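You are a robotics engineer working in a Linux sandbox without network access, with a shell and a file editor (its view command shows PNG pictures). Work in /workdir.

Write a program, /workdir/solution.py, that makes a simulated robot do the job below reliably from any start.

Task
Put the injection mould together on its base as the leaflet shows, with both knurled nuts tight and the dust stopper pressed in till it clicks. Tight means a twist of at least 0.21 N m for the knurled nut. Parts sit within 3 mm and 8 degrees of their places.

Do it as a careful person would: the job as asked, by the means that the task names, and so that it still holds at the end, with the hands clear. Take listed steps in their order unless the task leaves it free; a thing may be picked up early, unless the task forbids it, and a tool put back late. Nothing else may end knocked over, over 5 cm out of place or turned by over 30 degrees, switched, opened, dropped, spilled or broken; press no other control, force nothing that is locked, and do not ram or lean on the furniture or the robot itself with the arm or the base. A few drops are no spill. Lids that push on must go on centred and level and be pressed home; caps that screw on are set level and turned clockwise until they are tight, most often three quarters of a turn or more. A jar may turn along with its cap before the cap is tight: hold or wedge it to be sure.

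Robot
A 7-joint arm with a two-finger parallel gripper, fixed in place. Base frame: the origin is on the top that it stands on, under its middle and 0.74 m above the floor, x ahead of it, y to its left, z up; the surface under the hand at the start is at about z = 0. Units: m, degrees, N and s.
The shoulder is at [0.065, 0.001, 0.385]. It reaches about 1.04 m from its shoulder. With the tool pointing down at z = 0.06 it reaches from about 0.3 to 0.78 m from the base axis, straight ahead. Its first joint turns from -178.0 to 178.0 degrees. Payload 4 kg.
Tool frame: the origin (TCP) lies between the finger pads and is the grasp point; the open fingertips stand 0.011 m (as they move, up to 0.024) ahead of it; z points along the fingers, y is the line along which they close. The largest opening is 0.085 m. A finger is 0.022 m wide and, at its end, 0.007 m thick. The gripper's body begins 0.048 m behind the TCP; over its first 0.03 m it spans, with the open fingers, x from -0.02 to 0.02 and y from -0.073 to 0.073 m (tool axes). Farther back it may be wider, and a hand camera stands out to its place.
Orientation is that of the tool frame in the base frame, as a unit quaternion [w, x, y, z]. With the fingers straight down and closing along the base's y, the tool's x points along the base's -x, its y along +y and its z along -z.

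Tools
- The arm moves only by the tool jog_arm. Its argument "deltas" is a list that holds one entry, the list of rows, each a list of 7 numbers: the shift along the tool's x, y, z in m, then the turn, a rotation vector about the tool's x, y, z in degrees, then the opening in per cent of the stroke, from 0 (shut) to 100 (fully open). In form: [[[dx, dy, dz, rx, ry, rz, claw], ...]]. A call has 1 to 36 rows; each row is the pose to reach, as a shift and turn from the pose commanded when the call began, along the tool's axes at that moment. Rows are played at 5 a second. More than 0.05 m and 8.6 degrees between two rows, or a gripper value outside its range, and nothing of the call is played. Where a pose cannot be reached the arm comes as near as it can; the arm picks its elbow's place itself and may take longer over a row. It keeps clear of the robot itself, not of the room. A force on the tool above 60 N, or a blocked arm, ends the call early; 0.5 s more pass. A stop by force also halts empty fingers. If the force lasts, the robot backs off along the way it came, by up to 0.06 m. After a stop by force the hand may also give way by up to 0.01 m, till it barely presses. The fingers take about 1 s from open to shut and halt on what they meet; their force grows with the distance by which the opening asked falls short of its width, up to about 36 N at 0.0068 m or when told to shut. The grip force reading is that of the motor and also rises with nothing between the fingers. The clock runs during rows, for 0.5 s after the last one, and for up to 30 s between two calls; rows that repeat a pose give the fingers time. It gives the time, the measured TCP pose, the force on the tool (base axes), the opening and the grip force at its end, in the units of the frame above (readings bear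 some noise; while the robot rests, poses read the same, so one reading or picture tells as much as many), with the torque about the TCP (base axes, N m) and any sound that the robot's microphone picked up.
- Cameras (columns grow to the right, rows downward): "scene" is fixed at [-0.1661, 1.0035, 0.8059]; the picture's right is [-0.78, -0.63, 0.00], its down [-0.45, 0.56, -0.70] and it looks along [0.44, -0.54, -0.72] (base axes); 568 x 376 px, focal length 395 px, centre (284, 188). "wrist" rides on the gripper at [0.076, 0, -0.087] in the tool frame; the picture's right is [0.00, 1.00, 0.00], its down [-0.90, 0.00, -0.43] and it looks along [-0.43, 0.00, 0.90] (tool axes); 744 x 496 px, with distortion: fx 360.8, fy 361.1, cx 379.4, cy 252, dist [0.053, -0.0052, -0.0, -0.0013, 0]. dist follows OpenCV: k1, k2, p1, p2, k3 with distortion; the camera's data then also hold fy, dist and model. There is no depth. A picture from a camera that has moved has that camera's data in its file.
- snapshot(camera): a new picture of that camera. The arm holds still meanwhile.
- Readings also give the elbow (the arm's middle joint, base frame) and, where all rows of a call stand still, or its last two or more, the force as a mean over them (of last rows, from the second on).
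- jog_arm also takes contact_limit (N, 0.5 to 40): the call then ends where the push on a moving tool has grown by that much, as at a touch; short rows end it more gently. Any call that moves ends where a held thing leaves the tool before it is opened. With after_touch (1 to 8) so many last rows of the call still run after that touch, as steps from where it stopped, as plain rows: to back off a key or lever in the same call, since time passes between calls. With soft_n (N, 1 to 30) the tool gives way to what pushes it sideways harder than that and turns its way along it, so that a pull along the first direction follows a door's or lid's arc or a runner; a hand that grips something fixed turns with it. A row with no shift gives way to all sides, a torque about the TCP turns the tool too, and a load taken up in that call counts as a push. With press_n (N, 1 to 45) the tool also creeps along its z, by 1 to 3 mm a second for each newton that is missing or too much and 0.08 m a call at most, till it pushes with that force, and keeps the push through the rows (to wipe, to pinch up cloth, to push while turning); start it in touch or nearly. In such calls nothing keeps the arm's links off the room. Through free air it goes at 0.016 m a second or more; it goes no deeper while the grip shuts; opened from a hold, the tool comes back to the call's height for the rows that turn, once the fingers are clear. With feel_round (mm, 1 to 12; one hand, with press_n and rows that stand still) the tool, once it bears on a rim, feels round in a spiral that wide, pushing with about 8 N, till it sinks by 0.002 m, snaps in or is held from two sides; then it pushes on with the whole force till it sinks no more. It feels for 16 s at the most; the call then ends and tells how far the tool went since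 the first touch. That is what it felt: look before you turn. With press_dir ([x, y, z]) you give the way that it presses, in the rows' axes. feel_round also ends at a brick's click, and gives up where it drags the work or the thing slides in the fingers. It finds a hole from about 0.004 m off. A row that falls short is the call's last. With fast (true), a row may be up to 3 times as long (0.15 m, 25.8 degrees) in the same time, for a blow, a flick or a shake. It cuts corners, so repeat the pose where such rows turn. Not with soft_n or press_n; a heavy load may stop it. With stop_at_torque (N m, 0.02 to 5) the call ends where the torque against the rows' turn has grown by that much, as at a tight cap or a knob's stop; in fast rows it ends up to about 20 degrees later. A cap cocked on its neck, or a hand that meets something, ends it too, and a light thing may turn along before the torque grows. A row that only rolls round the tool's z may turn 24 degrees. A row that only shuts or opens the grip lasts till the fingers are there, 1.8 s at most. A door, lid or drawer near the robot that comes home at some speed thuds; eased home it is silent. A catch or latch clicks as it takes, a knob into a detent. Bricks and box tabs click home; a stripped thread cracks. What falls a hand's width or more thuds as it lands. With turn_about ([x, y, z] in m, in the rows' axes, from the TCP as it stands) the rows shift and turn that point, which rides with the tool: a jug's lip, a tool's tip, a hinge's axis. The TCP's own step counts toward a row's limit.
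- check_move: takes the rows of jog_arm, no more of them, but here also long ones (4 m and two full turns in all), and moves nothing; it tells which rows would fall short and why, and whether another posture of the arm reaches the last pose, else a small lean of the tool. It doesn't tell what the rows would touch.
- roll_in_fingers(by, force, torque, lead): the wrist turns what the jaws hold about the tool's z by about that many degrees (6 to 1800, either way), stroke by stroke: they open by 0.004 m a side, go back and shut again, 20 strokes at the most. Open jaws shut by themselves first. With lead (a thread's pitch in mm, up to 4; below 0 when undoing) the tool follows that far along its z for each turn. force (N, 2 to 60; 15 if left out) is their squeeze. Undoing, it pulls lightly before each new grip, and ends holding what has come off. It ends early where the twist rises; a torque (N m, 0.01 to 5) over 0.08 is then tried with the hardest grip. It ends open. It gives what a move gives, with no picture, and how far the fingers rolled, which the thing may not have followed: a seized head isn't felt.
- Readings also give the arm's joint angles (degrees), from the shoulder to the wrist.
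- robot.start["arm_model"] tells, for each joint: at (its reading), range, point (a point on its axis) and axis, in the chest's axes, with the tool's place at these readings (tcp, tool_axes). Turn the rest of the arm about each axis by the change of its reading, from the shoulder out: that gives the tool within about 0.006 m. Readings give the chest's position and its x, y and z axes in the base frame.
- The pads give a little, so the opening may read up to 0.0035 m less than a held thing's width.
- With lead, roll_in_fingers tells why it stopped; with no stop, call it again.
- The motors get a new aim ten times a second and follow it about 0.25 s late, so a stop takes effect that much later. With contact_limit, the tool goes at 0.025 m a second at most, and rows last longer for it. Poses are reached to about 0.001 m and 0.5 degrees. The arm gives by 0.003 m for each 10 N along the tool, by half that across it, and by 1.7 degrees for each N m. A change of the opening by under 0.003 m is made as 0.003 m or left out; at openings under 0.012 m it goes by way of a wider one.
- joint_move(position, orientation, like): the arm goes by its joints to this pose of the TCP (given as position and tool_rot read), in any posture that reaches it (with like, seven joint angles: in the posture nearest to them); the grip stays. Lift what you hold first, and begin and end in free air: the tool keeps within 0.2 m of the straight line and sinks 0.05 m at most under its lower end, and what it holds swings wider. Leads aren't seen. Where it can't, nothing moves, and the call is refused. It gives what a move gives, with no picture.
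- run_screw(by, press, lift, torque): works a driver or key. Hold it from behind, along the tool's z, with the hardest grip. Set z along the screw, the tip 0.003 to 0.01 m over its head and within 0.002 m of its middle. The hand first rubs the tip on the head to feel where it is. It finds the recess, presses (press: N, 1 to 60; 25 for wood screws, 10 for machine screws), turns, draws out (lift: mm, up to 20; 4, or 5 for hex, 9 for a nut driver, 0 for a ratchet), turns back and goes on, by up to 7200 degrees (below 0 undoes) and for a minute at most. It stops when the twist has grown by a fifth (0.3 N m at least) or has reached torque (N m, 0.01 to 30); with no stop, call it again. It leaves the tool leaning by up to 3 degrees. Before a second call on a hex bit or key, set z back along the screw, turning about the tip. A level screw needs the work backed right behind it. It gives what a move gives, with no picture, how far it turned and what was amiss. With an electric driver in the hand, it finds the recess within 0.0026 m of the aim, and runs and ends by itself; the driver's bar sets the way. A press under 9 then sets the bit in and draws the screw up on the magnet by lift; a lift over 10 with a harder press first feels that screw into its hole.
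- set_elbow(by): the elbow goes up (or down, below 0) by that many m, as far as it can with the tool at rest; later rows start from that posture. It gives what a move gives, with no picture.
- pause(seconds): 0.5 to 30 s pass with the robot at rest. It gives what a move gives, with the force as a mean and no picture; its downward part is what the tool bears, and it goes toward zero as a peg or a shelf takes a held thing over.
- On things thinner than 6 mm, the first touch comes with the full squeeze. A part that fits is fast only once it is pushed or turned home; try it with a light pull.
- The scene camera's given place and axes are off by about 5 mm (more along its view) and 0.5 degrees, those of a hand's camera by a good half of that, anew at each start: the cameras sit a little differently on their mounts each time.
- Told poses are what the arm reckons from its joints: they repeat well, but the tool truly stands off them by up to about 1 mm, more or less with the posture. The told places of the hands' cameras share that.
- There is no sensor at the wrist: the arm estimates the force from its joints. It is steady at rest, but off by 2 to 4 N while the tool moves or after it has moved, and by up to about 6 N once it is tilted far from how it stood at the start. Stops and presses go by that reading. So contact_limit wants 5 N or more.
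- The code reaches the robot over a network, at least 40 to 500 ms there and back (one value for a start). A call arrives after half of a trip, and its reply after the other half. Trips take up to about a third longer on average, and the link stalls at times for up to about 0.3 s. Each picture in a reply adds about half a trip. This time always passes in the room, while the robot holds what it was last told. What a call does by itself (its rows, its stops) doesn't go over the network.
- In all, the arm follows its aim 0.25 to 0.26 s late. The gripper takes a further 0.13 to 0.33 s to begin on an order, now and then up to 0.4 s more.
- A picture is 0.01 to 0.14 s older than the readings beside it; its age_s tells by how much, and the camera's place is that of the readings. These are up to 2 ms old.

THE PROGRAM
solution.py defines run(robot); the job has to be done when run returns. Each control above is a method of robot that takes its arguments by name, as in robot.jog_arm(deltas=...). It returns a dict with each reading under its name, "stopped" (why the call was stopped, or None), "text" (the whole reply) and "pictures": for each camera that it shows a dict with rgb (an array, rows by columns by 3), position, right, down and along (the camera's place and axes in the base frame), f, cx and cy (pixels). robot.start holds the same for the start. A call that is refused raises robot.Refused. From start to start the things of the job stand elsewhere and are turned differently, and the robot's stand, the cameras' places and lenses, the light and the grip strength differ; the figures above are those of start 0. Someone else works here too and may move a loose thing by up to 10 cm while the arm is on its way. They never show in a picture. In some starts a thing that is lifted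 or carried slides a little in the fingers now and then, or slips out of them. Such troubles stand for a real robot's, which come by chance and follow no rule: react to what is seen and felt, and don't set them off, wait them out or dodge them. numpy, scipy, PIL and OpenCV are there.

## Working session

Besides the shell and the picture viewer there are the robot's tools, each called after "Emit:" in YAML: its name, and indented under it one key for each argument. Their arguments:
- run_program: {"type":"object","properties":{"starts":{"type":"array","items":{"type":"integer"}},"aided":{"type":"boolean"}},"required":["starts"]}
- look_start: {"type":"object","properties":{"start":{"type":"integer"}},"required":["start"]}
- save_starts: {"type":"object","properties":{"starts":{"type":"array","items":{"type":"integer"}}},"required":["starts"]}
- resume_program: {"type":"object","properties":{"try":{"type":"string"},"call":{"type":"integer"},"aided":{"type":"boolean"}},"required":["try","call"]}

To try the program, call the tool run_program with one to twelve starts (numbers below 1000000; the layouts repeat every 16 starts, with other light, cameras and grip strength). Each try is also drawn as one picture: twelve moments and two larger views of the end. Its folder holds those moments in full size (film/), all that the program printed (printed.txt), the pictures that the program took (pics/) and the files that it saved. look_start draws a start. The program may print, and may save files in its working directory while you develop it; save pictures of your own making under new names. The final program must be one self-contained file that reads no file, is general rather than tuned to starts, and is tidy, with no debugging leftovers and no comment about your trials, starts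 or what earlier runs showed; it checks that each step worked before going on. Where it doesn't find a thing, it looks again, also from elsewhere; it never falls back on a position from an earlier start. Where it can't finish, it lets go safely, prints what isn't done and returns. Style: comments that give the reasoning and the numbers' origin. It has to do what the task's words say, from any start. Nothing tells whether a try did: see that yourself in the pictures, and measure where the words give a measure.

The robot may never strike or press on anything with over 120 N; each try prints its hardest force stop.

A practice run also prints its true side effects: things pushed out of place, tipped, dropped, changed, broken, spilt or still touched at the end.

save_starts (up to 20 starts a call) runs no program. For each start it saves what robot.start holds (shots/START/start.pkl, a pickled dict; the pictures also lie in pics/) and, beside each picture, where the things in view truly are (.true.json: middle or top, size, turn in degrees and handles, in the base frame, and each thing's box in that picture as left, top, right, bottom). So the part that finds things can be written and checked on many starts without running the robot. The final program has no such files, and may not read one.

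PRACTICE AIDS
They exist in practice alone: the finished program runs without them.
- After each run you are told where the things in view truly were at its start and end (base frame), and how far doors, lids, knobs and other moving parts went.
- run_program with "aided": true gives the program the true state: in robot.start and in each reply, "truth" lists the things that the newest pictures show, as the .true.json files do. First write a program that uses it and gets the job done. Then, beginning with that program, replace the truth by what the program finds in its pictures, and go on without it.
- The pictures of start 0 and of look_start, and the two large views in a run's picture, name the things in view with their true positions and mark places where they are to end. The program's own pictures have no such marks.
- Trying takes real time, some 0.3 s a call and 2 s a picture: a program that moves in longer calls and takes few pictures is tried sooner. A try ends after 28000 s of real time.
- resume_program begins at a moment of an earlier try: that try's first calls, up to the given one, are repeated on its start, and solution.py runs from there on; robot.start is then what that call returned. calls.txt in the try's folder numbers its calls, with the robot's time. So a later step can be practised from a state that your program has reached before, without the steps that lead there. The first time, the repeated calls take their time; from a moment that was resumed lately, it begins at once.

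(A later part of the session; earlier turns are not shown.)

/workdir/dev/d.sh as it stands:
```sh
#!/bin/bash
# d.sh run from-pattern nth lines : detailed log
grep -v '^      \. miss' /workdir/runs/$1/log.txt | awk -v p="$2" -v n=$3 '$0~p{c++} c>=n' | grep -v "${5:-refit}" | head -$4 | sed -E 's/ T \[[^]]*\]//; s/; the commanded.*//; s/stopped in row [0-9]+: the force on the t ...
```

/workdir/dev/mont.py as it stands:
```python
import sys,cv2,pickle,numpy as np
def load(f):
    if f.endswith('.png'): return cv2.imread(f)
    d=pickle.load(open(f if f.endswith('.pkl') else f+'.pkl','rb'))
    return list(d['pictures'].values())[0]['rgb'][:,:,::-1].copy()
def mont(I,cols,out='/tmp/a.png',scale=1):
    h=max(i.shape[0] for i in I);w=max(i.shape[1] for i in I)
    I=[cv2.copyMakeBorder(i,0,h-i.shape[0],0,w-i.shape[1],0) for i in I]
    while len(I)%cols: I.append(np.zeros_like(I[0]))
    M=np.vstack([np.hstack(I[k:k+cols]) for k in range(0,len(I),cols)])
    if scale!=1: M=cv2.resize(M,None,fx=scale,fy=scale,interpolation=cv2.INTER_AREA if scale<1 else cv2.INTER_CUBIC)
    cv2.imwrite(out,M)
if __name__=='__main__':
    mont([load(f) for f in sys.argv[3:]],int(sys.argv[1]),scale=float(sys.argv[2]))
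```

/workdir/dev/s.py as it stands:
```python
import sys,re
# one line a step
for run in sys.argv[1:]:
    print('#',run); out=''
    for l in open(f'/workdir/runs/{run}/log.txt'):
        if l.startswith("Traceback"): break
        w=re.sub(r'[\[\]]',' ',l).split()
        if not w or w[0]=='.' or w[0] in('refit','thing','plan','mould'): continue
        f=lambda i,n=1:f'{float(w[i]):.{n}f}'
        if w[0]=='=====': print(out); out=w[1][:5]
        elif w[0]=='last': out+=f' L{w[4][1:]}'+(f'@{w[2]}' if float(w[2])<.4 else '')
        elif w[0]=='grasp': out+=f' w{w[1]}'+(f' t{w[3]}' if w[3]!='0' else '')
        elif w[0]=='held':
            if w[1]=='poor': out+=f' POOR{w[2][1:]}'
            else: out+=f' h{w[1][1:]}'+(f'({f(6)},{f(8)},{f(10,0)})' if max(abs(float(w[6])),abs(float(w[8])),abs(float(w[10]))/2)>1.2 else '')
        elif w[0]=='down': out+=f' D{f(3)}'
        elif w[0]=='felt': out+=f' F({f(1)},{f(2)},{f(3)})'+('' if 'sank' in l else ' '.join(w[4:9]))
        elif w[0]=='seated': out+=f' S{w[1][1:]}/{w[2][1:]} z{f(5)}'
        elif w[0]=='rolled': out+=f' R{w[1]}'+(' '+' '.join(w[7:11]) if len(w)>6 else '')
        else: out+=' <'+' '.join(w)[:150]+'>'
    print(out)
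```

Emit:
run_program:
  starts: [0,2,8]

```text
start 0: the program ran to its end; ended at 1775 s after 730 calls; force stops 0; side effects: none; picture: runs/021_start0/film.png
truly, at the start (base frame, m): ejector plate middle [0.435, 0.539, 0.006], turned 32.0 degrees; retainer plate middle [0.129, 0.391, 0.005], turned 122.0 degrees; core plate middle [0.117, 0.577, 0.01], turned -98.0 degrees; cavity plate middle [0.259, 0.628, 0.009], turned 129.0 degrees; ejector pin middle [0.399, 0.372, 0.048], turned -107.0 degrees; ejector pin middle [0.387, 0.334, 0.048], turned -107.0 degrees; ejector pin middle [0.376, 0.296, 0.048], turned -107.0 degrees; ejector pin middle [0.364, 0.257, 0.048], turned -107.0 degrees; spacer block middle [0.237, 0.823, 0.026], turned -75.0 degrees; core insert middle [0.165, 0.28, 0.01], turned 136.0 degrees; spacer block middle [0.344, 0.835, 0.026], turned 131.0 degrees; return spring middle [0.409, 0.07, 0.015], turned 104.0 degrees; core insert middle [0.351, 0.077, 0.01], turned 54.0 degrees; sprue bush middle [0.387, 0.447, 0.017], turned 36.0 degrees; locating ring middle [0.001, 0.285, 0.006], turned -67.0 degrees; knurled nut middle [0.259, 0.252, 0.008], turned -126.0 degrees
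truly, at the end (base frame, m): ejector plate middle [0.235, 0.424, 0.026], turned 90.0 degrees; retainer plate middle [0.235, 0.424, 0.037], turned 90.0 degrees; core plate middle [0.235, 0.424, 0.082], turned -90.0 degrees; cavity plate middle [0.235, 0.424, 0.101], turned 90.0 degrees; spacer block middle [0.235, 0.354, 0.046], turned -90.0 degrees; spacer block middle [0.235, 0.494, 0.046], turned 90.0 degrees; sprue bush middle [0.236, 0.424, 0.109], turned 81.0 degrees; locating ring middle [0.236, 0.424, 0.116], turned -77.0 degrees; knurled nut middle [0.235, 0.354, 0.118], turned -109.0 degrees; knurled nut middle [0.235, 0.494, 0.118], turned -89.0 degrees; dust stopper middle [0.236, 0.424, 0.129], turned -169.0 degrees; pin block middle [0.367, 0.267, 0.012], turned -107.0 degrees; leaflet middle [0.616, 0.412, 0.133], turned -90.0 degrees
Trying again: the stopper slipped from the fingers.
The mould is together, both nuts are tight and the stopper has clicked in.

start 2: the program ran to its end; ended at 1154 s after 550 calls; force stops 0; side effects: none; picture: runs/021_start2/film.png
truly, at the start (base frame, m): ejector plate middle [0.849, 0.207, 0.006], turned 91.0 degrees; retainer plate middle [0.464, 0.301, 0.005], turned 127.0 degrees; core plate middle [0.541, 0.388, 0.01], turned 154.0 degrees; cavity plate middle [0.684, 0.209, 0.009], turned -133.0 degrees; ejector pin middle [0.408, -0.052, 0.048], turned -128.0 degrees; ejector pin middle [0.383, -0.083, 0.048], turned -128.0 degrees; ejector pin middle [0.358, -0.114, 0.048], turned -128.0 degrees; ejector pin middle [0.333, -0.146, 0.048], turned -128.0 degrees; spacer block middle [0.674, 0.416, 0.026], turned 137.0 degrees; return spring middle [0.59, 0.13, 0.015],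 turned -173.0 degrees; core insert middle [0.246, -0.024, 0.01], turned -44.0 degrees; spacer block middle [0.582, 0.022, 0.026], turned -109.0 degrees; return spring middle [0.54, -0.115, 0.015], turned 92.0 degrees; core insert middle [0.312, 0.017, 0.01], turned -62.0 degrees; sprue bush middle [0.48, -0.178, 0.017], turned 58.0 degrees; locating ring middle [0.405, -0.324, 0.006], turned -18.0 degrees
truly, at the end (base frame, m): ejector plate middle [0.466, 0.134, 0.026], turned 45.0 degrees; retainer plate middle [0.464, 0.301, 0.005], turned 127.0 degrees; core plate middle [0.541, 0.388, 0.01], turned 154.0 degrees; cavity plate middle [0.684, 0.209, 0.009], turned -133.0 degrees; ejector pin middle [0.46, 0.112, 0.064], turned -105.0 degrees; ejector pin middle [0.445, 0.127, 0.064], turned -164.0 degrees; ejector pin middle [0.488, 0.14, 0.064], turned -89.0 degrees; ejector pin middle [0.571, 0.052, 0.005], turned 122.0 degrees; spacer block middle [0.516, 0.183, 0.046], turned 45.0 degrees; return spring middle [0.599, 0.133, 0.015], turned 175.0 degrees; core insert middle [0.246, -0.024, 0.01], turned -44.0 degrees; spacer block middle [0.417, 0.084, 0.046], turned -135.0 degrees; return spring middle [0.54, -0.115, 0.015], turned 92.0 degrees; core insert middle [0.312, 0.017, 0.01], turned -62.0 degrees; sprue bush middle [0.48, -0.178, 0.017], turned 58.0 degrees; locating ring middle [0.405, -0.324, 0.006], turned -18.0 degrees
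Trying again: the spacer slipped from the fingers.
Trying again: the pin slipped from the fingers.
Trying again: the pin is not where it seemed to be.
Trying again: the pin is not where it seemed to be.
Trying again: the pin is not where it seemed to be.
Trying again: the fingers missed the pin.
Trying again: the pin slipped from the fingers.
Trying again: the pin is not where it seemed to be.
Stopped: the pin could not be put in. Not done: pin, retainer, spring, spring, core, insert, insert, cavity, nut, nut, bush, ring, stopper.

start 8: the program ran to its end; ended at 1401 s after 583 calls; force stops 0; side effects: none; picture: runs/021_start8/film.png
truly, at the start (base frame, m): ejector plate middle [0.413, 0.161, 0.006], turned 11.0 degrees; retainer plate middle [0.521, 0.001, 0.005], turned 46.0 degrees; core plate middle [0.216, -0.158, 0.01], turned -57.0 degrees; cavity plate middle [0.266, 0.123, 0.009], turned -25.0 degrees; ejector pin middle [0.597, -0.08, 0.048], turned -20.0 degrees; ejector pin middle [0.634, -0.094, 0.048], turned -20.0 degrees; ejector pin middle [0.672, -0.107, 0.048], turned -20.0 degrees; ejector pin middle [0.71, -0.121, 0.048], turned -20.0 degrees; spacer block middle [0.157, 0.305, 0.026], turned 146.0 degrees; return spring middle [0.587, 0.104, 0.015], turned 63.0 degrees; core insert middle [0.445, 0.061, 0.01], turned 160.0 degrees; spacer block middle [0.383, 0.373, 0.026], turned 58.0 degrees; return spring middle [0.62, -0.216, 0.015], turned -155.0 degrees; core insert middle [0.452, -0.371, 0.01], turned -12.0 degrees; sprue bush middle [0.589, -0.011, 0.017], turned 172.0 degrees; locating ring middle [0.45, -0.269, 0.006], turned 22.0 degrees
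truly, at the end (base frame, m): ejector plate middle [0.432, -0.1, 0.026], turned -45.0 degrees; retainer plate middle [0.521, 0.001, 0.005], turned 46.0 degrees; core plate middle [0.216, -0.158, 0.01], turned -57.0 degrees; cavity plate middle [0.266, 0.123, 0.009], turned -25.0 degrees; ejector pin middle [0.405, -0.146, 0.021], turned -159.0 degrees; spacer block middle [0.383, -0.05, 0.046], turned -45.0 degrees; return spring middle [0.587, 0.104, 0.015], turned 63.0 degrees; spacer block middle [0.482, -0.149, 0.046], turned -45.0 degrees; core insert middle [0.452, -0.371, 0.01], turned -12.0 degrees; sprue bush middle [0.589, -0.011, 0.017], turned 172.0 degrees; locating ring middle [0.45, -0.269, 0.006], turned 22.0 degrees; knurled nut middle [0.711, -0.292, 0.008], turned 139.0 degrees; dust stopper middle [0.454, -0.266, 0.009], turned 64.0 degrees
Trying again: the spacer slipped from the fingers.
Trying again: the ejector slipped from the fingers.
Trying again: there is no way to take hold of the pin.
Trying again: there is no pin in sight.
Trying again: there is no pin in sight.
Trying again: there is no way to take hold of the pin.
Trying again: there is no pin in sight.
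Trying again: there is no pin in sight.
Trying again: there is no way to take hold of the pin.
Stopped: the pin could not be put in. Not done: pin, retainer, spring, spring, core, insert, insert, cavity, nut, nut, bush, ring, stopper.
```

```bash
cd /workdir && python dev/s.py 021_start0 021_start2 021_start8 | cut -c1-1500; dev/keep.sh 021_start0 021_start2 021_start8; cat dev/keep.sh dev/v.py
```

```text
# 021_start0
 <hole pin 364.9 257.1 48.1 yaw -107 tilt 0 m 0.63> <hole pin 399.3 372.1 48.3 yaw -107 tilt 0 m 0.60> <hole pin 387.9 333.8 48.3 yaw -107 tilt 0 m 0.60> <hole pin 376.5 295.5 47.8 yaw -107 tilt 0 m 0.57> <calibrated 0.89 0.86 0.89 0.65 0.85 0.84>
space L.68 w55.9 t30 h.78 h.77(-2.5,-0.5,-2) <set down -0.9 spacer 5.1 628.9 25.1 yaw 90 tilt 0 m 0.77> L.83 w55.9 h.8 h.87 h.89 D-0.0 S.83/.93 z-0.5
space L.76 w26.0 t38 h.75 POOR.29 h.73(-6.1,8.7,-1) <set down 0.2 spacer 5.2 627.1 26.2 yaw -0 tilt 0 m 0.73> L.75 w55.9 h.76 h.73 h.79 D0.2 S.61/.94 z-0.4
eject L.87 w55.9 h.88 h.88 h.86 D0.0 S.87/.75 z0.1
pin L.68 w6.0 h.68 h.76 h.7 D0.4 S.58/.57 z-0.2
pin L.67 w6.0 h.66 h.75 h.73 D0.0 S.81/.55 z-0.6
pin L.68 w6.0 h.66 h.75 h.73 D5.6 F(0.2,3.1,-0.8) POOR.51 h.61(-2.3,-2.9,-1) S.59/.85 z0.9
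pin L.71 w6.0 h.71 h.76 h.78 D-0.1 S.77/.55 z-0.7
retai L.84 w55.9 h.85 h.83 h.82 D0.0 S.81/.7 z0.1
sprin L.73 w16.0 h.78 h.76 h.79 D0.4 S.84/.85 z0.4
sprin L.59 w14.8 t37 h.73 h.76 <set down 0.0 spring 419.9 -0.4 14.7 yaw 0 tilt 0 m 0.76> L.75 w14.8 h.79 h.69 h.69 D0.3 S.81/.38 z0.5
core L.84 w55.9 h.82 h.75 h.77 D0.2 S.86/.97 z0.4
inser L.71 w34.8 t8 h.8 h.73 h.76 D9.8 F(0.6,-0.4,-0.5) h.78 S.63/.71 z0.2
inser L.64 w34.8 h.77 h.75 h.74 D9.0 F(0.4,0.1,-1.2) h.73 S.73/.71 z1.1
cavit L.9 w55.9 h.89 h.91 h.89 D0.2 S.88/.98 z0.6
nut L.7 w29.6 h.69 h.66 h.68 D7.3 <started 6.8 6.8> S.77/.0 z6.9 R4.4 R2.6 R1.6 the twist at the R1.5 the twist at the S.82/.84 z-0.1
nut L.72 w29.6 t45 POOR.62 h.78(-1.5,-4.4,6) <let lie 415.6 63. 32.7> <search nut 418. 63. 13. pictures to 126> <searched 'nut 428.0 65.5 7.9 yaw -0 tilt 0 m 0.79'> L.7 w29.6 h.71 POOR.61 h.61 POOR.65 h.65 D7.2 <started 6.9 6.9> S.79/.0 z7.2 R4.3 R1.3 R0.5 the twist at the R0.6 the twist at the S.76/.0 z0.0
bush L.69 w24.0 h.69 h.75 h.82 D0.4 S.82/.81 z0.2
ring L.69 w51.2 h.66 h.86 h.88 D15.9 F(1.4,1.8,-1.3) POOR.18 h.84(-1.7,-1.4,-0) S.88/.0 z0.1
stopp L.56 w22.8 t9 POOR.48 h.57(-0.2,-0.8,6) POOR.63 h.63 <set down -0.1 stopper 60.4 359.5 9.7 yaw 27 tilt 90 m 0.63> L.88 w19.6 t45 h.8 <!! trouble the stopper slipped from the fingers 220.2 416.8 181.8 1576.2> <search stopper 235. 424. 162. pictures to 156> <searched 'stopper 127.0 418.5 9.9 yaw -180 tilt 179 m 0.76'> L.64 w19.6 t45 h.74 h.66 <set down 0.2 stopper 23.4 418.5 10.0 yaw 40 tilt 90 m 0.66> L.65 w19.6 t36 h.8 h.81 h.76 D1.6 S.71/.88 z1.4 <pressed True -1.5 -6.4, -12.9, 45.0> S.72/.45 z-0.5
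# 021_start2
 <hole pin 408.0 -51.4 47.7 yaw -128 tilt 0 m 0.61> <hole pin 333.5 -145.4 48.1 yaw -128 tilt 0 m 0.60> <hole pin 358.4 -114.0 48.1 yaw -128 tilt 0 m 0.60> <hole pin 383.3 -82.7 48.2 yaw -128 tilt 0 m 0.59> <calibrated 0.88 0.87 0.81 0.63 0.87 0.78>
space L.9 w56.0 <!! trouble the spacer slipped from the fingers 581.9 21.1 80.3 81.0> <search spacer 582. 21. 46. pictures to 19> <searched 'spacer 673.6 416.8 26.1 yaw 137 tilt 0 m 0.79', 'spacer 580.8 21.7 26.1 yaw 71 tilt 0 m 0.67'> L.84 w56.0 h.89 h.85 h.85 D0.5 S.83/.93 z-0.5
space L.78 w56.0 t30 h.81 h.78 h.77 D0.6 S.74/.94 z0.1
eject <hooked 8.15 0.51 3.21> <search ejector 849. 207. 6. pictures to 35> <searched 'ejector 814.1 209.6 6.0 yaw 74 tilt 0 m 0.86'> L.85 w56.0 t30 POOR.32 h.85(-3.4,5.2,-2) h.88 <set down 0.1 ejector 569.5 0.9 6.1 yaw -0 tilt 0 m 0.88> L.91 w56.0 h.89 POOR.23 h.84(0.1,4.4,0) h.84 D0.1 S.87/.77 z-0.0
pin L.69 w6.1 h.7 h.69 POOR.65 h.65 D-0.2 S.52/.57 z-0.3
pin L.73 w6.1 h.69 h.74 h.71 D0.1 S.8/.55 z-0.0
pin L.71 w6.1 h.73 h.72 h.66 D1.2 S.67/.85 z1.2
pin L.64 w6.1 h.74 <!! trouble the pin slipped from the fingers 472.8 154.6 196.9 498.8> <search pin 472. 155. 148. pictures to 69> <searched 'pin 591.2 109.6 4.7 yaw -72 tilt 90 m 0.43'> <ends 0.48 0.44> <ends 0.49 0.36> L.49 w6.1 t1 h.68(1.2,-0.5,1) POOR.56 h.56 <gone spring 590.2 129.5 14.8 yaw -0 tilt 0 m 0.03> <set down -0.4 pin 568.4 44.0 4.4 yaw -147 tilt 93 m 0.56> <ends 0.65 0.49> <ends 0.65 0.44> <ends 0.63 0.44> <ends 0.62 0.4> <ends 0.65 0.47> <ends 0.65 0.41> <!! trouble the pin is not where it seemed to be 579.6 51.1 96.7 608.7> <ends 0.66 0.42> <ends 0.59 0.33> L.59 w6.1 t3 h.69 POOR.6 h.6 <set down -0.7 pin 567.8 44.6 4.0 yaw -151 tilt 93 m 0.60> <ends 0.64 0.44> <ends 0.61 0.37> <ends 0.62 0.46> <ends 0.64 0.45> <ends 0.54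 0.41> <ends 0.61 0.4> <!! trouble the pin is not where it seemed to be 581.5 52.4 95.6 691.0> <ends 0.61 0.42> <ends 0.6 0.34> L.6 w6.1 t3 h.68 POOR.56 h.56 <set down -0.9 pin 567.6 44.3 4.0 yaw -149 tilt 93 m 0.56> <ends 0.63 0.36> <ends 0.57 0.37> <ends 0.65 0.36> <ends 0.68 0.46> <ends 0.61 0.31> L.61 w6.1 t3 h.69 POOR.58 h.58 <set down -0.5 pin 568.3 44.5 4.5 yaw -147 tilt 93 m 0.58> <ends 0.64 0.44> <ends 0.65 0.44> <ends 0.63 0.44> <ends 0.64 0.41> <ends 0.63 0.35> L.63 w6.1 t3 h.68 POOR.55 h.55 <set down -0.8 pin 568.5 44.4 4.1 yaw -154 tilt 93 m 0.55> <ends 0.47 0.39> <ends 0.61 0.38> <ends 0.64 0.47> <ends 0.63 0.4> <ends 0.5 0.37> <ends 0.59 0.39> <!! trouble the pin is not where it seemed to be 581.1 51.4 96.8 900.0> <ends 0.66 0
# 021_start8
 <hole pin 672.1 -106.6 48.5 yaw -20 tilt 0 m 0.63> <hole pin 709.7 -120.2 48.6 yaw -20 tilt 0 m 0.59> <calibrated 0.77 0.75 0.72 0.8 0.68 0.56>
space L.66 w56.1 <!! trouble the spacer slipped from the fingers 383. 372.5 80.4 89.1> <search spacer 383. 372. 46. pictures to 19> <searched 'spacer 156.6 304.3 26.1 yaw 146 tilt 0 m 0.70', 'spacer 383.6 373.0 25.9 yaw 58 tilt 0 m 0.66'> L.66 w56.1 h.67 h.76 h.7 D-0.6 S.57/.93 z-0.6
space L.69 w56.1 h.69 h.74 h.72 D-0.1 S.74/.9 z-0.2
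eject L.77 w56.1 <!! trouble the ejector slipped from the fingers 412.1 160.9 42.5 232.8> <search ejector 412. 161. 26. pictures to 36> <searched 'ejector 411.9 161.0 5.7 yaw 11 tilt 0 m 0.78'> L.73 w56.1 h.76 h.76 h.73 D-0.3 S.78/.77 z-0.3
pin <hole pin 596.9 -80.0 48.6 yaw -20 tilt 0 m 0.61> <hole pin 634.6 -93.6 48.4 yaw -20 tilt 0 m 0.49> L.55 w5.9 POOR.64 h.64 POOR.63 h.63 POOR.63 h.63 D6.0 F(2.7,1.3,4.4) F(1.4,2.4,3.0) POOR.39 h.55(-6.0,-0.3,-3) POOR.59 h.59 POOR.59 h.59 D3.2 F(1.8,0.7,-4.6) POOR.35 h.62(-46.6,-10.5,-33) POOR.44 h.44 POOR.37 h.62(39.8,14.9,33) D-3.8 S.38/.57 z-0.3
pin L.66 w5.9 h.66 POOR.63 h.63 POOR.63 h.63 D6.8 F(0.5,1.1,-10.2) POOR.35 h.64(-45.2,-5.0,-33) POOR.6 h.6 POOR.55 h.55 D-4.8 S.2/.57 z0.4 <search pin 437. -122. 60. pictures to 66> <search pin 700. -117. 12. pictures to 69> <searched 'pin 709.9 -120.8 48.6 yaw -20 tilt 0 m 0.54', 'pin 634.5 -93.5 48.4 yaw -20 tilt 0 m 0.46'> L.63 w5.9 h.67 POOR.63 h.63 POOR.59 h.59 D6.1 F(2.2,-0.3,-1.5) POOR.4 h.57(-1.0,-3.7,-3) S.72/.7 z0.9
pin L.57 w5.9 POOR.65 h.65 POOR.58 h.58 POOR.59 h.59 D6.2 F(0.8,1.2,-1.4) POOR.48 h.48 S.54/.57 z0.4
pin <search pin 700. -117. 12. pictures to 96> <searched 'pin 796.1 -583.1 4.8 yaw -137 tilt 93 m 0.47'> <ends 0.34 0.33> <!! trouble there is no way to take hold of the pin 722.5 -523.7 168.7 940.8> <search pin 796. -582. 5. pictures to 110> <search pin 700. -118. 12. pictures to 113> <searched> <!! trouble there is no pin in sight 418.4 -433.6 340.2 1022.7> <search pin 700. -117. 12. pictures to 126> <searched> <!! trouble there is no pin in sight 303.3 -507.6 340.5 1082.5> <search pin 700. -117. 12. pictures to 139> <searched 'pin 797.2 -581.9 4.8 yaw -138 tilt 93 m 0.47'> <ends 0.31 0.33> <!! trouble there is no way to take hold of the pin 723.3 -521.9 169.5 1163.6>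 <search pin 798. -580. 5. pictures to 153> <search pin 700. -117. 12. pictures to 156> <searched> <!! trouble there is no pin in sight 419.4 -433.1 339.8 1244.8> <search pin 700. -117. 12. pictures to 169> <searched> <!! trouble there is no pin in sight 302.9 -506.8 339.8 1304.3> <search pin 700. -117. 12. pictures to 182> <searched 'pin 806.9 -571.4 4.8 yaw -137 tilt 92 m 0.48'> <ends 0.31 0.33> <!! trouble there is no way to take hold of the pin 731.5 -513.8 169.7 1389.2>
#!/bin/bash
# keep the pictures of runs safe, named by picture number
for r in "$@"; do mkdir -p /workdir/data/$r; n=0; for f in $(ls /workdir/runs/$r/pics/*_wrist.png | grep -v '/000_' | sort -V); do n=$((n+1)); cp -n $f /workdir/data/$r/$(printf %03d $n).png; done; done
for r in "$@"; do cp -n /workdir/runs/$r/pics/000_scene.png /workdir/data/$r/scene.png; cp -n /workdir/runs/$r/pics/000_scene.json /workdir/data/$r/scene.json; done
exec(open('/workdir/dev/eng.py').read())
# v.py run cols size items...   item: vN (overlay crop), VN (overlay whole), pN (plain picture)
run=sys.argv[1]; cols=int(sys.argv[2]); size=int(sys.argv[3]); d=f'/workdir/runs/{run}'
def pic(n,err=None):
    data,tool,w,e,tb=pickle.load(open(f'{d}/p{n:03d}.pkl','rb')); M=Mount(); M.error=e if err is None else err; M.table=tb
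    if not os.path.exists(f'/workdir/data/{run}'): os.system(f'/workdir/dev/keep.sh {run}')
    data['rgb']=cv2.imread(f'/workdir/data/{run}/{n:03d}.png')[:,:,::-1]
    return Picture(data,M,tool,w)
def item(a):
    n=int(a[1:])
    if a[0]=='p': im=draw(pic(n),[],s=1)
    else:
        k,T,O,e=pickle.load(open(f'{d}/v{n:03d}.pkl','rb')); p=pic(k,e)
        T=[Thing(a_,b,Shape(c,m)) for a_,b,c,m in T]; O=[Thing(*o) for o in O]
        im=draw(p,T,O,s=3,box=size) if a[0]=='v' else draw(p,T+[o for o in O if o.kind!='stand'],s=2)
    k=size/max(im.shape[:2]); im=cv2.resize(im,None,fx=k,fy=k,interpolation=cv2.INTER_AREA); cv2.putText(im,a,(3,14),0,.5,(0,0,255),1); return im
if __name__=='__main__' and sys.argv[4:]: mont([item(a) for a in sys.argv[4:]],cols)
```

```bash
cd /workdir && dev/d.sh 021_start8 '===== pin' 1 110 'refit\|picture'
```

```text
===== pin (-20, -11, 26)
 . t 297.9 p [ 432.8 -100. 111.8] F [0.8, 1.1, 0.5] w 85.1 g 0.1 q [-10 39 8 118 -12 24 -18] 
 plan pin 672.1 -106.6 48.5 yaw -20 tilt 0 m 0.63 (array([620.47, -9.86, 406.77, -0.04, 0. , 53.7 , 5.03]), 6, 18)
 . t 300.7 p [ 672.3 -106.2 167.5] F [1.3, 1.7, 2.4] w 85.1 g 0.0 q [-10 55 0 63 0 62 5] 
 hole pin 596.9 -80.0 48.6 yaw -20 tilt 0 m 0.61
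 hole pin 634.6 -93.6 48.4 yaw -20 tilt 0 m 0.49
 . view 24
 plan pin 672.2 -107.2 48.5 yaw -20 tilt 0 m 0.61 (array([620.68, -9.95, 406.76, 0.06, 0. , 53.74, 5.04]), 6, 18)
 . t 302.5 p [ 672.1 -107.4 167.1] F [2.5, 1.4, 1.3] w 85.1 g 0.1 q [-10 55 0 63 0 62 5] 
 . t 304.9 p [ 672.1 -107.3 166.8] F [2.5, 1.5, 1.2] w 18.5 g 0.0 q [-10 55 0 63 0 62 5] 
 . t 308.4 p [ 672.1 -107.5 103.1] F [-1.7, 0.8, 0.8] w 18.5 g 0.0 q [-10 60 0 65 0 55 5] 
 . t 309.9 p [ 672. -107.5 96.5] F [0.0, 2.1, 0.2] w 18.5 g 0.0 q [-10 61 0 65 0 54 5] 
 last look 0.55 0 0.55
 . t 312.3 p [ 672.1 -107.5 96.7] F [0.0, 2.1, 0.3] w 5.9 g 40.3 q [-10 61 0 65 0 54 5] 
 grasp 5.9 tilt 0
 . t 314.3 p [ 672.4 -107.1 116.7] F [1.1, 1.1, 0.8] w 5.9 g 40.9 q [-10 59 0 65 0 56 5] 
 . t 315.4 p [ 671.9 -107.4 146.9] F [1.5, 1.8, 0.7] w 5.9 g 40.5 q [-10 56 0 64 0 59 5] 
 held poor 0.64
 held 0.64 [-0.35 -0.26 86.25] moved [ 0.06 -0.26 0.01] [-0.02 -0.3 0. ]
 . view 25
 . t 326.6 p [ 453.5 -105.8 142.2] F [1.6, 1.3, 1.6] w 5.9 g 39.9 q [-14 36 2 114 -2 29 2] 
 held poor 0.63
 held 0.63 [-0.05 0.05 86.24] moved [ 0.3 0.31 -0.01] [-0.02 0.11 -0. ]
 . view 26
 mould 0.62 [-0.04 -0.03 -0.24] [ 0.02 -0.01 0.02]
 . view 27
 . t 336.8 p [ 453.8 -105.9 127.3] F [1.1, 1.4, 1.3] w 5.9 g 40.5 q [-14 38 2 114 -2 27 3] 
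 held poor 0.63
 held 0.63 [ 0.26 0.43 86.23] moved [ 0.31 0.38 -0.01] [ 0.02 0.25 -0. ]
 . view 28
 mould 0.61 [-0.17 0.18 -0.18] [ 0.02 0. -0.02]
 . view 29
 . t 346.4 p [ 454.4 -105.6 123.8] F [0.9, 0.8, 1.2] w 5.9 g 40.6 q [-14 39 1 114 -2 28 3] 
 . t 348.4 p [ 455.1 -106.4 118.3] F [1.5, 1.0, 0.4] w 5.9 g 40.2 q [-15 40 1 114 -2 26 3] STOP
 . t 349.8 p [ 454. -105.5 118.4] F [0.6, 0.8, 0.1] w 5.9 g 39.9 q [-15 39 1 114 -3 26 3] 
 down [0.38 0.58 5.97] False
 . t 367.1 p [ 456.8 -103.8 116.8] F [-0.9, -0.8, 8.2] w 5.9 g 40.6 q [-13 40 2 114 -2 26 2] the tool went since the first touch: [0.0022, 0.0021, -0.
 felt [2.71 1.3 4.37] 
 . t 384.1 p [ 454.9 -103. 115.4] F [2.1, -0.6, 9.6] w 5.9 g 40.9 q [-14 40 2 115 -2 25 3] the tool went since the first touch: [-0.002, 0.0007, -0.00
 felt [1.37 2.38 2.97] 
 held poor 0.39
 held 0.55 [-5.72 0.2 85.95] moved [-5.98 -0.23 -0.27] [-0.04 -3.26 -0. ]
 . view 30
 . t 394.2 p [ 453.6 -101.5 127.9] F [-0.2, 0.8, 0.0] w 5.9 g 40.2 q [-14 38 2 114 -3 28 2] 
 . t 395.8 p [ 454.9 -105.9 142.3] F [1.4, 2.0, 1.1] w 5.9 g 40.1 q [-14 35 2 117 -3 24 2] 
 held poor 0.59
 held 0.59 [-5.93 0.26 85.94] moved [-0.22 0.06 -0.01] [ 0.05 -0.18 0.01]
 . view 31
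 mould 0.61 [-0.1 0.03 -0.31] [ 0.03 -0.02 -0. ]
 . view 32
 . t 406.1 p [ 454.7 -106. 127.1] F [1.9, 2.7, -0.5] w 5.9 g 40.0 q [-14 37 2 117 -3 22 3] 
 held poor 0.59
 held 0.59 [-5.98 0.16 85.93] moved [-0.05 -0.1 -0.01] [-0.06 0.02 -0.01]
 . view 33
 mould 0.61 [ 0.04 -0.13 -0.31] [ 0.03 -0.02 -0.04]
 . view 34
 . t 415.6 p [ 455.2 -106.1 124. ] F [1.8, 0.0, 0.4] w 5.9 g 39.9 q [-14 38 1 117 -3 22 3] 
 . t 417.7 p [ 455.6 -106.6 115.1] F [1.0, 0.0, 1.4] w 5.9 g 40.2 q [-15 39 1 118 -3 20 3] STOP
 . t 419.1 p [ 455.7 -106.6 115.4] F [1.0, 0.0, 1.4] w 5.9 g 40.5 q [-14 39 1 117 -3 20 3] 
 down [ 0.5 -0.65 3.2 ] False
 . t 436.6 p [ 457.3 -104.4 107.6] F [-2.6, -1.9, 8.0] w 5.9 g 40.2 q [-13 40 2 117 -2 19 2] the tool went since the first touch: [0.0014, 0.0019, -0.
 felt [ 1.82 0.7 -4.6 ] 
 held poor 0.35
 held 0.62 [-52.55 -0.05 75.39] moved [-46.57 -0.21 -10.54] [ -0. -33.45 0. ]
 . view 35
 . t 446.8 p [ 457.8 -102.1 121.2] F [0.5, 0.1, 0.4] w 5.9 g 40.5 q [-14 38 2 117 -3 22 2] 
 . t 452.2 p [ 455.9 -103.6 211. ] F [-2.3, 0.3, -1.3] w 5.9 g 40.0 q [ 31 54 50 90 -9 72 -118] 
 . t 453.6 p [ 455.3 -104.1 147.8] F [-1.0, 0.2, -2.2] w 5.9 g 40.3 q [ 29 60 47 91 -12 65 -119] 
 . t 455.5 p [ 455.7 -104.2 148.4] F [-1.5, 1.8, -1.7] w 5.9 g 40.4 q [ 14 53 19 90 12 65 -141] out of reach, approached as far as the arm can: row 1
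 held poor 0.44
 held 0.44 [-51.92 0.17 75.34] moved [ 0.63 0.22 -0.05] [ 0.06 -0.24 0.12]
 . view 36
 mould 0.56 [-0.15 -0.4 -0.18] [-0.02 -0.02 0.03]
 . view 37
 . t 465.7 p [ 457.6 -103.1 132. ] F [-1.5, 0.9, -1.1] w 5.9 g 40.0 q [ 14 55 19 90 11 64 -142] 
 held poor 0.37
 held 0.62 [-12.1 0.01 90.24] moved [39.82 -0.16 14.91] [ 0.04 32.82 0.02]
 . view 38
 mould 0.57 [-0.05 -0.38 0.06] [-0.01 -0.02 0.06]
 . view 39
 . t 476.6 p [ 450.4 -109.6 129.8] F [1.7, 0.9, 0.3] w 5.9 g 40.0 q [ -10 39 5 112 1 32 -122] 
 . t 478.9 p [ 450.8 -109.7 114.2] F [0.4, 0.7, 0.2] w 5.9 g 40.0 q [ -10 41 5 112 1 30 -122] 
 . t 480.4 p [ 451.2 -109.7 113.5] F [-0.3, 1.2, 1.4] w 5.9 g 40.3 q [ -10 41 5 112 0 30 -122] STOP
 . t 481.7 p [ 451.3 -109.7 113.5] F [-0.2, 1.2, 1.1] w 5.9 g 40.1 q [ -10 41 5 112 1 30 -122] 
 down [ 0.15 0.04 -3.84] False
 . t 482.9 p [ 451.3 -109.7 113.5] F [-0.2, 1.2, 1.0] w 5.9 g 39.8 q [ -10 41 5 112 0 30 -122] 
 . t 484.6 p [ 451.3 -109.8 113.5] F [-0.1, 1.2, 1.0] w 18.0 g 0.0 q [ -10 41 5 112 1 30 -122] 
 . t 486.2 p [ 452. -108.1 133.7] F [0.4, 0.4, 0.3] w 18.0 g 0.0 q [ -9 38 5 112 0 32 -122] 
 . t 487.5 p [ 454.1 -105.5 183.3] F [1.0, 0.9, 2.4] w 18.0 g 0.1 q [ -8 32 6 110 0 40 -122] 
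 . t 489.9 p [ 454.1 -105.9 183. ] F [2.1, 1.1, 3.0] w 85.1 g 0.0 q [ -8 32 6 110 0 40 -122] 
 mould 0.59 [ 0.03 -0.12 0.11] [-0.01 -0.03 -0.02]
 . view 40
 seated 0.38 0.57 [ 0.2 0.05 -0.32]
===== pin (-20, 11, 26)
 . t 491.7 p [ 454.1 -105.9 183. ] F [2.2, 1.3, 2.9] w 85.1 g 0.1 q [ -8 32 6 110 0 40 -122] 
 plan pin 596.9 -80.0 48.6 yaw -20 tilt 0 m 0.61 (array([542.91, -8.52, 406.89, 0.1 , 0. , 41.71, 3.58]), 6, 18)
 . t 496.4 p [596.5 -81. 168.1] F [0.4, 2.5, 0.1] w 85.1 g 0.1 q [-26 50 -31 83 29 55 -18] 
 . t 498.0 p [596.5 -80.1 167.3] F [-0.5, 0.4, 0.6] w 85.1 g 0.1 q [-18 47 -16 84 15 51 -8] out of reach, approached as far as the arm can: row 1
 . view 41
 plan pin 596.9 -80.0 48.6 yaw -20 tilt 0 m 0.63 (array([542.87, -8.47, 406.89, -0.03, 0. , 41.69, 3.61]), 6, 18)
 . t 499.8 p [597. -80.2 167.1] F [-0.2, 1.1, 0.1] w 85.1 g 0.0 q [-18 47 -16 84 15 51 -8] 
 . t 502.3 p [597.2 -80.2 167.6] F [-0.1, 1.0, 0.1] w 18.0 g 0.1 q [-18 47 -16 84 15 51 -8] 
 . t 505.9 p [597.2 -79.9 103.9] F [0.7, 3.3, 1.4] w 18.0 g 0.0 q [-16 53 -14 85 16 44 -9] 
 . t 507.4 p [597. -79.9 98. ] F [0.4, 1.7, 0.1] w 18.0 g 0.1 q [-16 54 -14 85 16 43 -9] 
 last look 0.55 0 0.66
 . t 510.0 p [597.2 -79.9 98.3] F [0.6, 1.8, 0.2] w 5.9 g 40.4 q [-16 54 -14 85 16 43 -9] 
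 grasp 5.9 tilt 0
```

```bash
cd /workdir && python dev/v.py 021_start8 3 500 v28 v30 V35 V36 V38 V40
```

```text
(no output)
```

View /tmp/a.png

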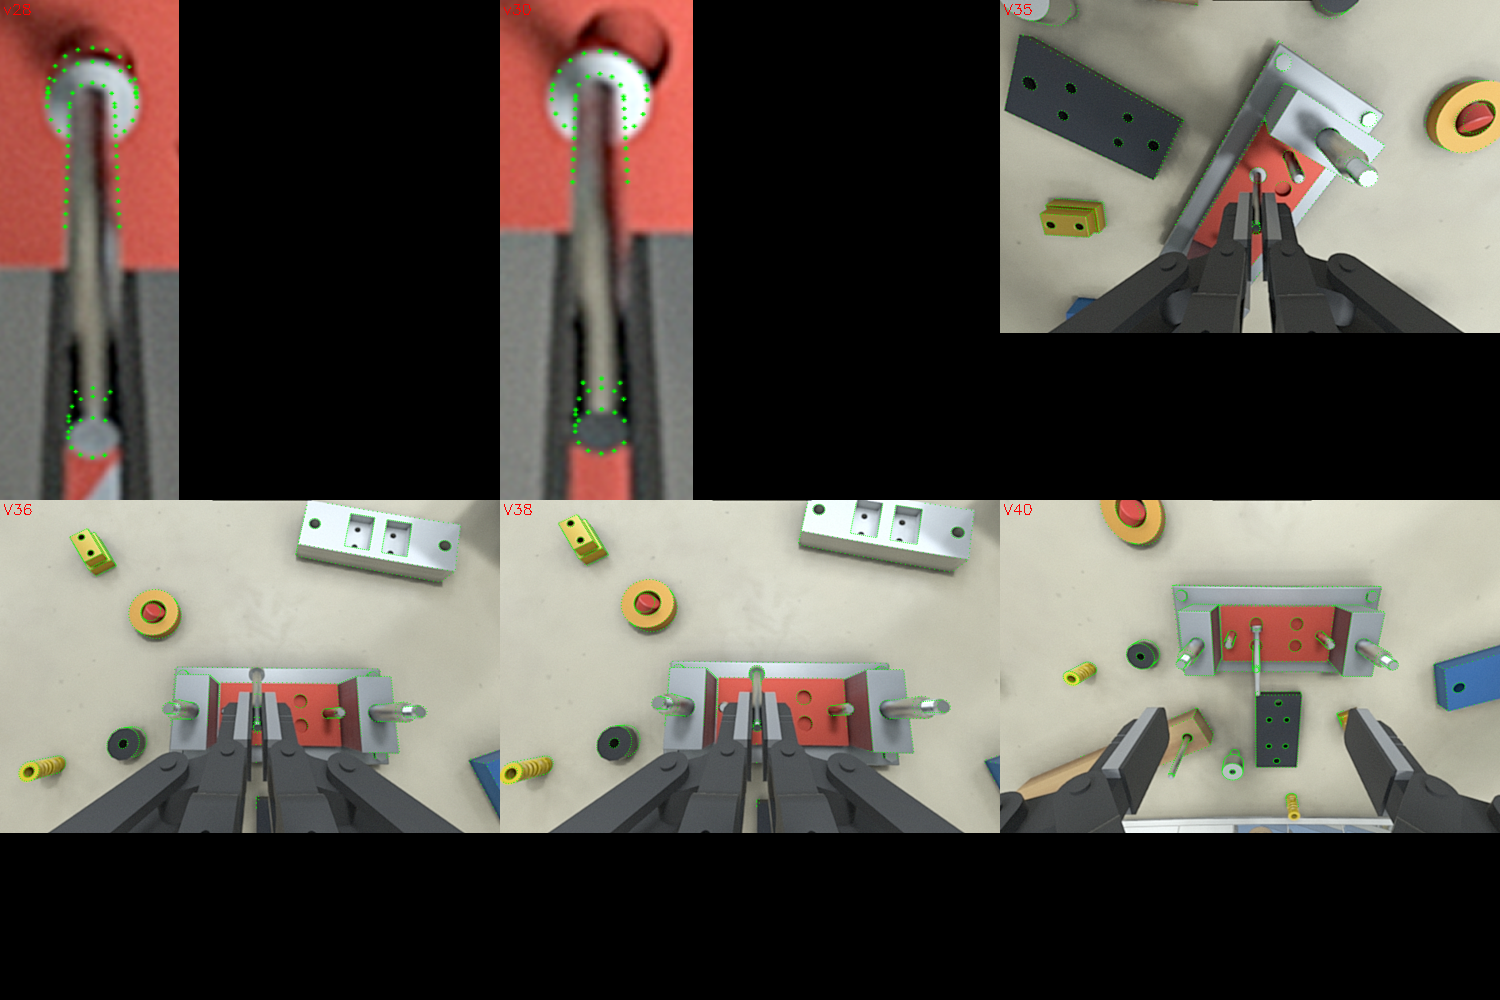

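```bash
cd /workdir && cat dev/eng.py dev/h3.py | head -80; ls runs/021_start8/search* runs/019_start0/search* runs/019_start8/search* runs/021_start2/search* runs/021_start0/search* runs/019_start4/search* 2>/dev/null; nproc
```

```text
import glob,pickle,sys,os
for _f in sorted(glob.glob('/workdir/src/[a-z]_*.py')): exec(compile(open(_f).read(),_f,'exec'))
sys.path.insert(0,'/workdir/dev')
from mont import mont
np.set_printoptions(precision=2,suppress=True,linewidth=200)
NOM=frame((75.5,0.8,-85.6),Rotation.from_matrix(np.c_[[0,1,0],[-0.9026,0,-0.4304],[-0.4304,0,0.9026]]).as_matrix())
def lp(f,mount):
    d=pickle.load(open(f if f.endswith('.pkl') else f+'.pkl','rb')); c=d['pictures']['wrist']
    p=Picture(c,mount,None,d.get('pose',d).get('width',0.085)*1000); p.tool=p.told@inv(NOM); p.name=f; return p
def T(kind,x,y,yaw=0,z=0): return Thing(kind,shift(x,y,z)@turn(z=yaw))
def draw(p,things,others=(),s=2,box=None,gamma=0.75):
    im=(255*(np.clip(p.rgb[:,:,::-1],0,255)/255)**gamma).astype(np.uint8); im=cv2.resize(im,None,fx=s,fy=s,interpolation=cv2.INTER_CUBIC); U=[]
    for t in things:
        e=t.shape.outline(apply(inv(t.pose),p.eye)); P=apply(t.pose,e[:,:3]); ok=p.sees(P,[o for o in {*things,*others} if o is not t])
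        uv=p.project(P[ok]); U.append(uv)
        for u in uv: cv2.circle(im,tuple(((u+.5)*s*16-8).astype(int)),int(16*max(1,s/3)),(0,255,0),-1,cv2.LINE_AA,4)
    if box and len(np.vstack(U)):
        U=np.vstack(U); lo=np.maximum(U.min(0)-12,0)*s; hi=(U.max(0)+12)*s
        im=im[int(lo[1]):int(hi[1]),int(lo[0]):int(hi[0])]; k=box/max(im.shape[:2]); im=cv2.resize(im,None,fx=k,fy=k,interpolation=cv2.INTER_AREA)
    return im
import json,time
def DBG(*a): pass
def log(*a): print(*a)
NAMES={'ejector plate':'ejector','retainer plate':'retainer','core plate':'core','cavity plate':'cavity','ejector pin':'pin','spacer block':'spacer','core insert':'insert','return spring':'spring','sprue bush':'bush','locating ring':'ring','knurled nut':'nut','dust stopper':'stopper'}
def truth(s):
    R=[]
    for c in ('scene','wrist'):
        for t in json.load(open(f'/workdir/shots/{s}/pics/000_{c}.true.json'))['things']:
            if t['name'] in NAMES: R.append((NAMES[t['name']],1000*np.array(t['centre']),t['yaw'],t['tilt']))
    return R
def desc(t): return f"{t.kind:9s} {t.middle[0]:6.1f} {t.middle[1]:6.1f} {t.middle[2]:5.1f} yaw {yaw_of(t.pose):5.0f} tilt {angle(t.pose[:3,2],UP):4.0f} m {t.merit:.2f}"

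def rp(run,n,M=None):
    data,tool,w,e,tb=pickle.load(open(f'/workdir/runs/{run}/p{n:03d}.pkl','rb'))
    if M is None: M=Mount(); M.error=e; M.table=tb
    data['rgb']=cv2.imread(f'/workdir/data/{run}/{n:03d}.png')[:,:,::-1]
    return Picture(data,M,tool,w)
exec(open('/workdir/dev/eng.py').read())
exec(open('/workdir/dev/hooks.py').read().split('def save_state')[1].join(['def save_state','']).split('def SLIP')[0])
STATE=None
class J: pass
def state(run,n):
    j=J(); j.bench=Bench(); j.arm=J(); j.arm.mount=Mount(); load_state(j,open(f'/workdir/runs/{run}/state{n:02d}.pkl','rb').read()); return j.bench
def seat_of(b,n=None):
    kind,place=STEPS[len(b.mould)-1 if n is None else n]; return Thing(kind,b.mould[0].pose@shift(*place))
def pdesc(part,plan):
    if not plan: return desc(part)+' NONE'
    h=plan.pick@plan.tool; tip=apply(plan.tool,(0,0,fingertip(plan.width)))
    return desc(part)+f' pick {stance(h).round()} tip {tip.round(1)} tilt {angle(-plan.tool[:3,2],UP):.0f} low {hand_at(h,plan.width).lowest:.1f} op {plan.opening}'
if __name__=='__main__' and len(sys.argv)==1:
  for run,n in (('018_start0',18),('018_start2',18),('018_start4',6)):
    b=state(run,n); seat=seat_of(b)
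    if run[-1]=='4':
        b.loose('pin')[0].pose=shift(632,-164)@turn(z=-61)@RESTS['pin'][1]
    t0=time.time(); part,plan=b.plan(seat,np.zeros(3)); print(run,pdesc(part,plan),bool(plan_seating(part,seat,b.things)),round(time.time()-t0,1))
runs/019_start0/search030.pkl
runs/019_start0/search036.pkl
runs/019_start0/search045.pkl
runs/019_start0/search172.pkl
runs/019_start4/search025.pkl
runs/019_start4/search066.pkl
runs/019_start4/search144.pkl
runs/019_start8/search041.pkl
runs/019_start8/search054.pkl
runs/019_start8/search065.pkl
runs/019_start8/search080.pkl
runs/019_start8/search092.pkl
runs/019_start8/search115.pkl
runs/021_start0/search126.pkl
runs/021_start0/search156.pkl
runs/021_start2/search019.pkl
runs/021_start2/search035.pkl
runs/021_start2/search069.pkl
runs/021_start2/search130.pkl
runs/021_start2/search135.pkl
runs/021_start8/search019.pkl
runs/021_start8/search036.pkl
runs/021_start8/search066.pkl
runs/021_start8/search069.pkl
runs/021_start8/search096.pkl
runs/021_start8/search110.pkl
runs/021_start8/search113.pkl
runs/021_start8/search126.pkl
runs/021_start8/search139.pkl
runs/021_start8/search153.pkl
runs/021_start8/search156.pkl
runs/021_start8/search169.pkl
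runs/021_start8/search182.pkl
2
```

```bash
cd /workdir && python dev/v.py 021_start8 3 620 p64 p65 p66 p94 p95 p96
```

```text
(no output)
```

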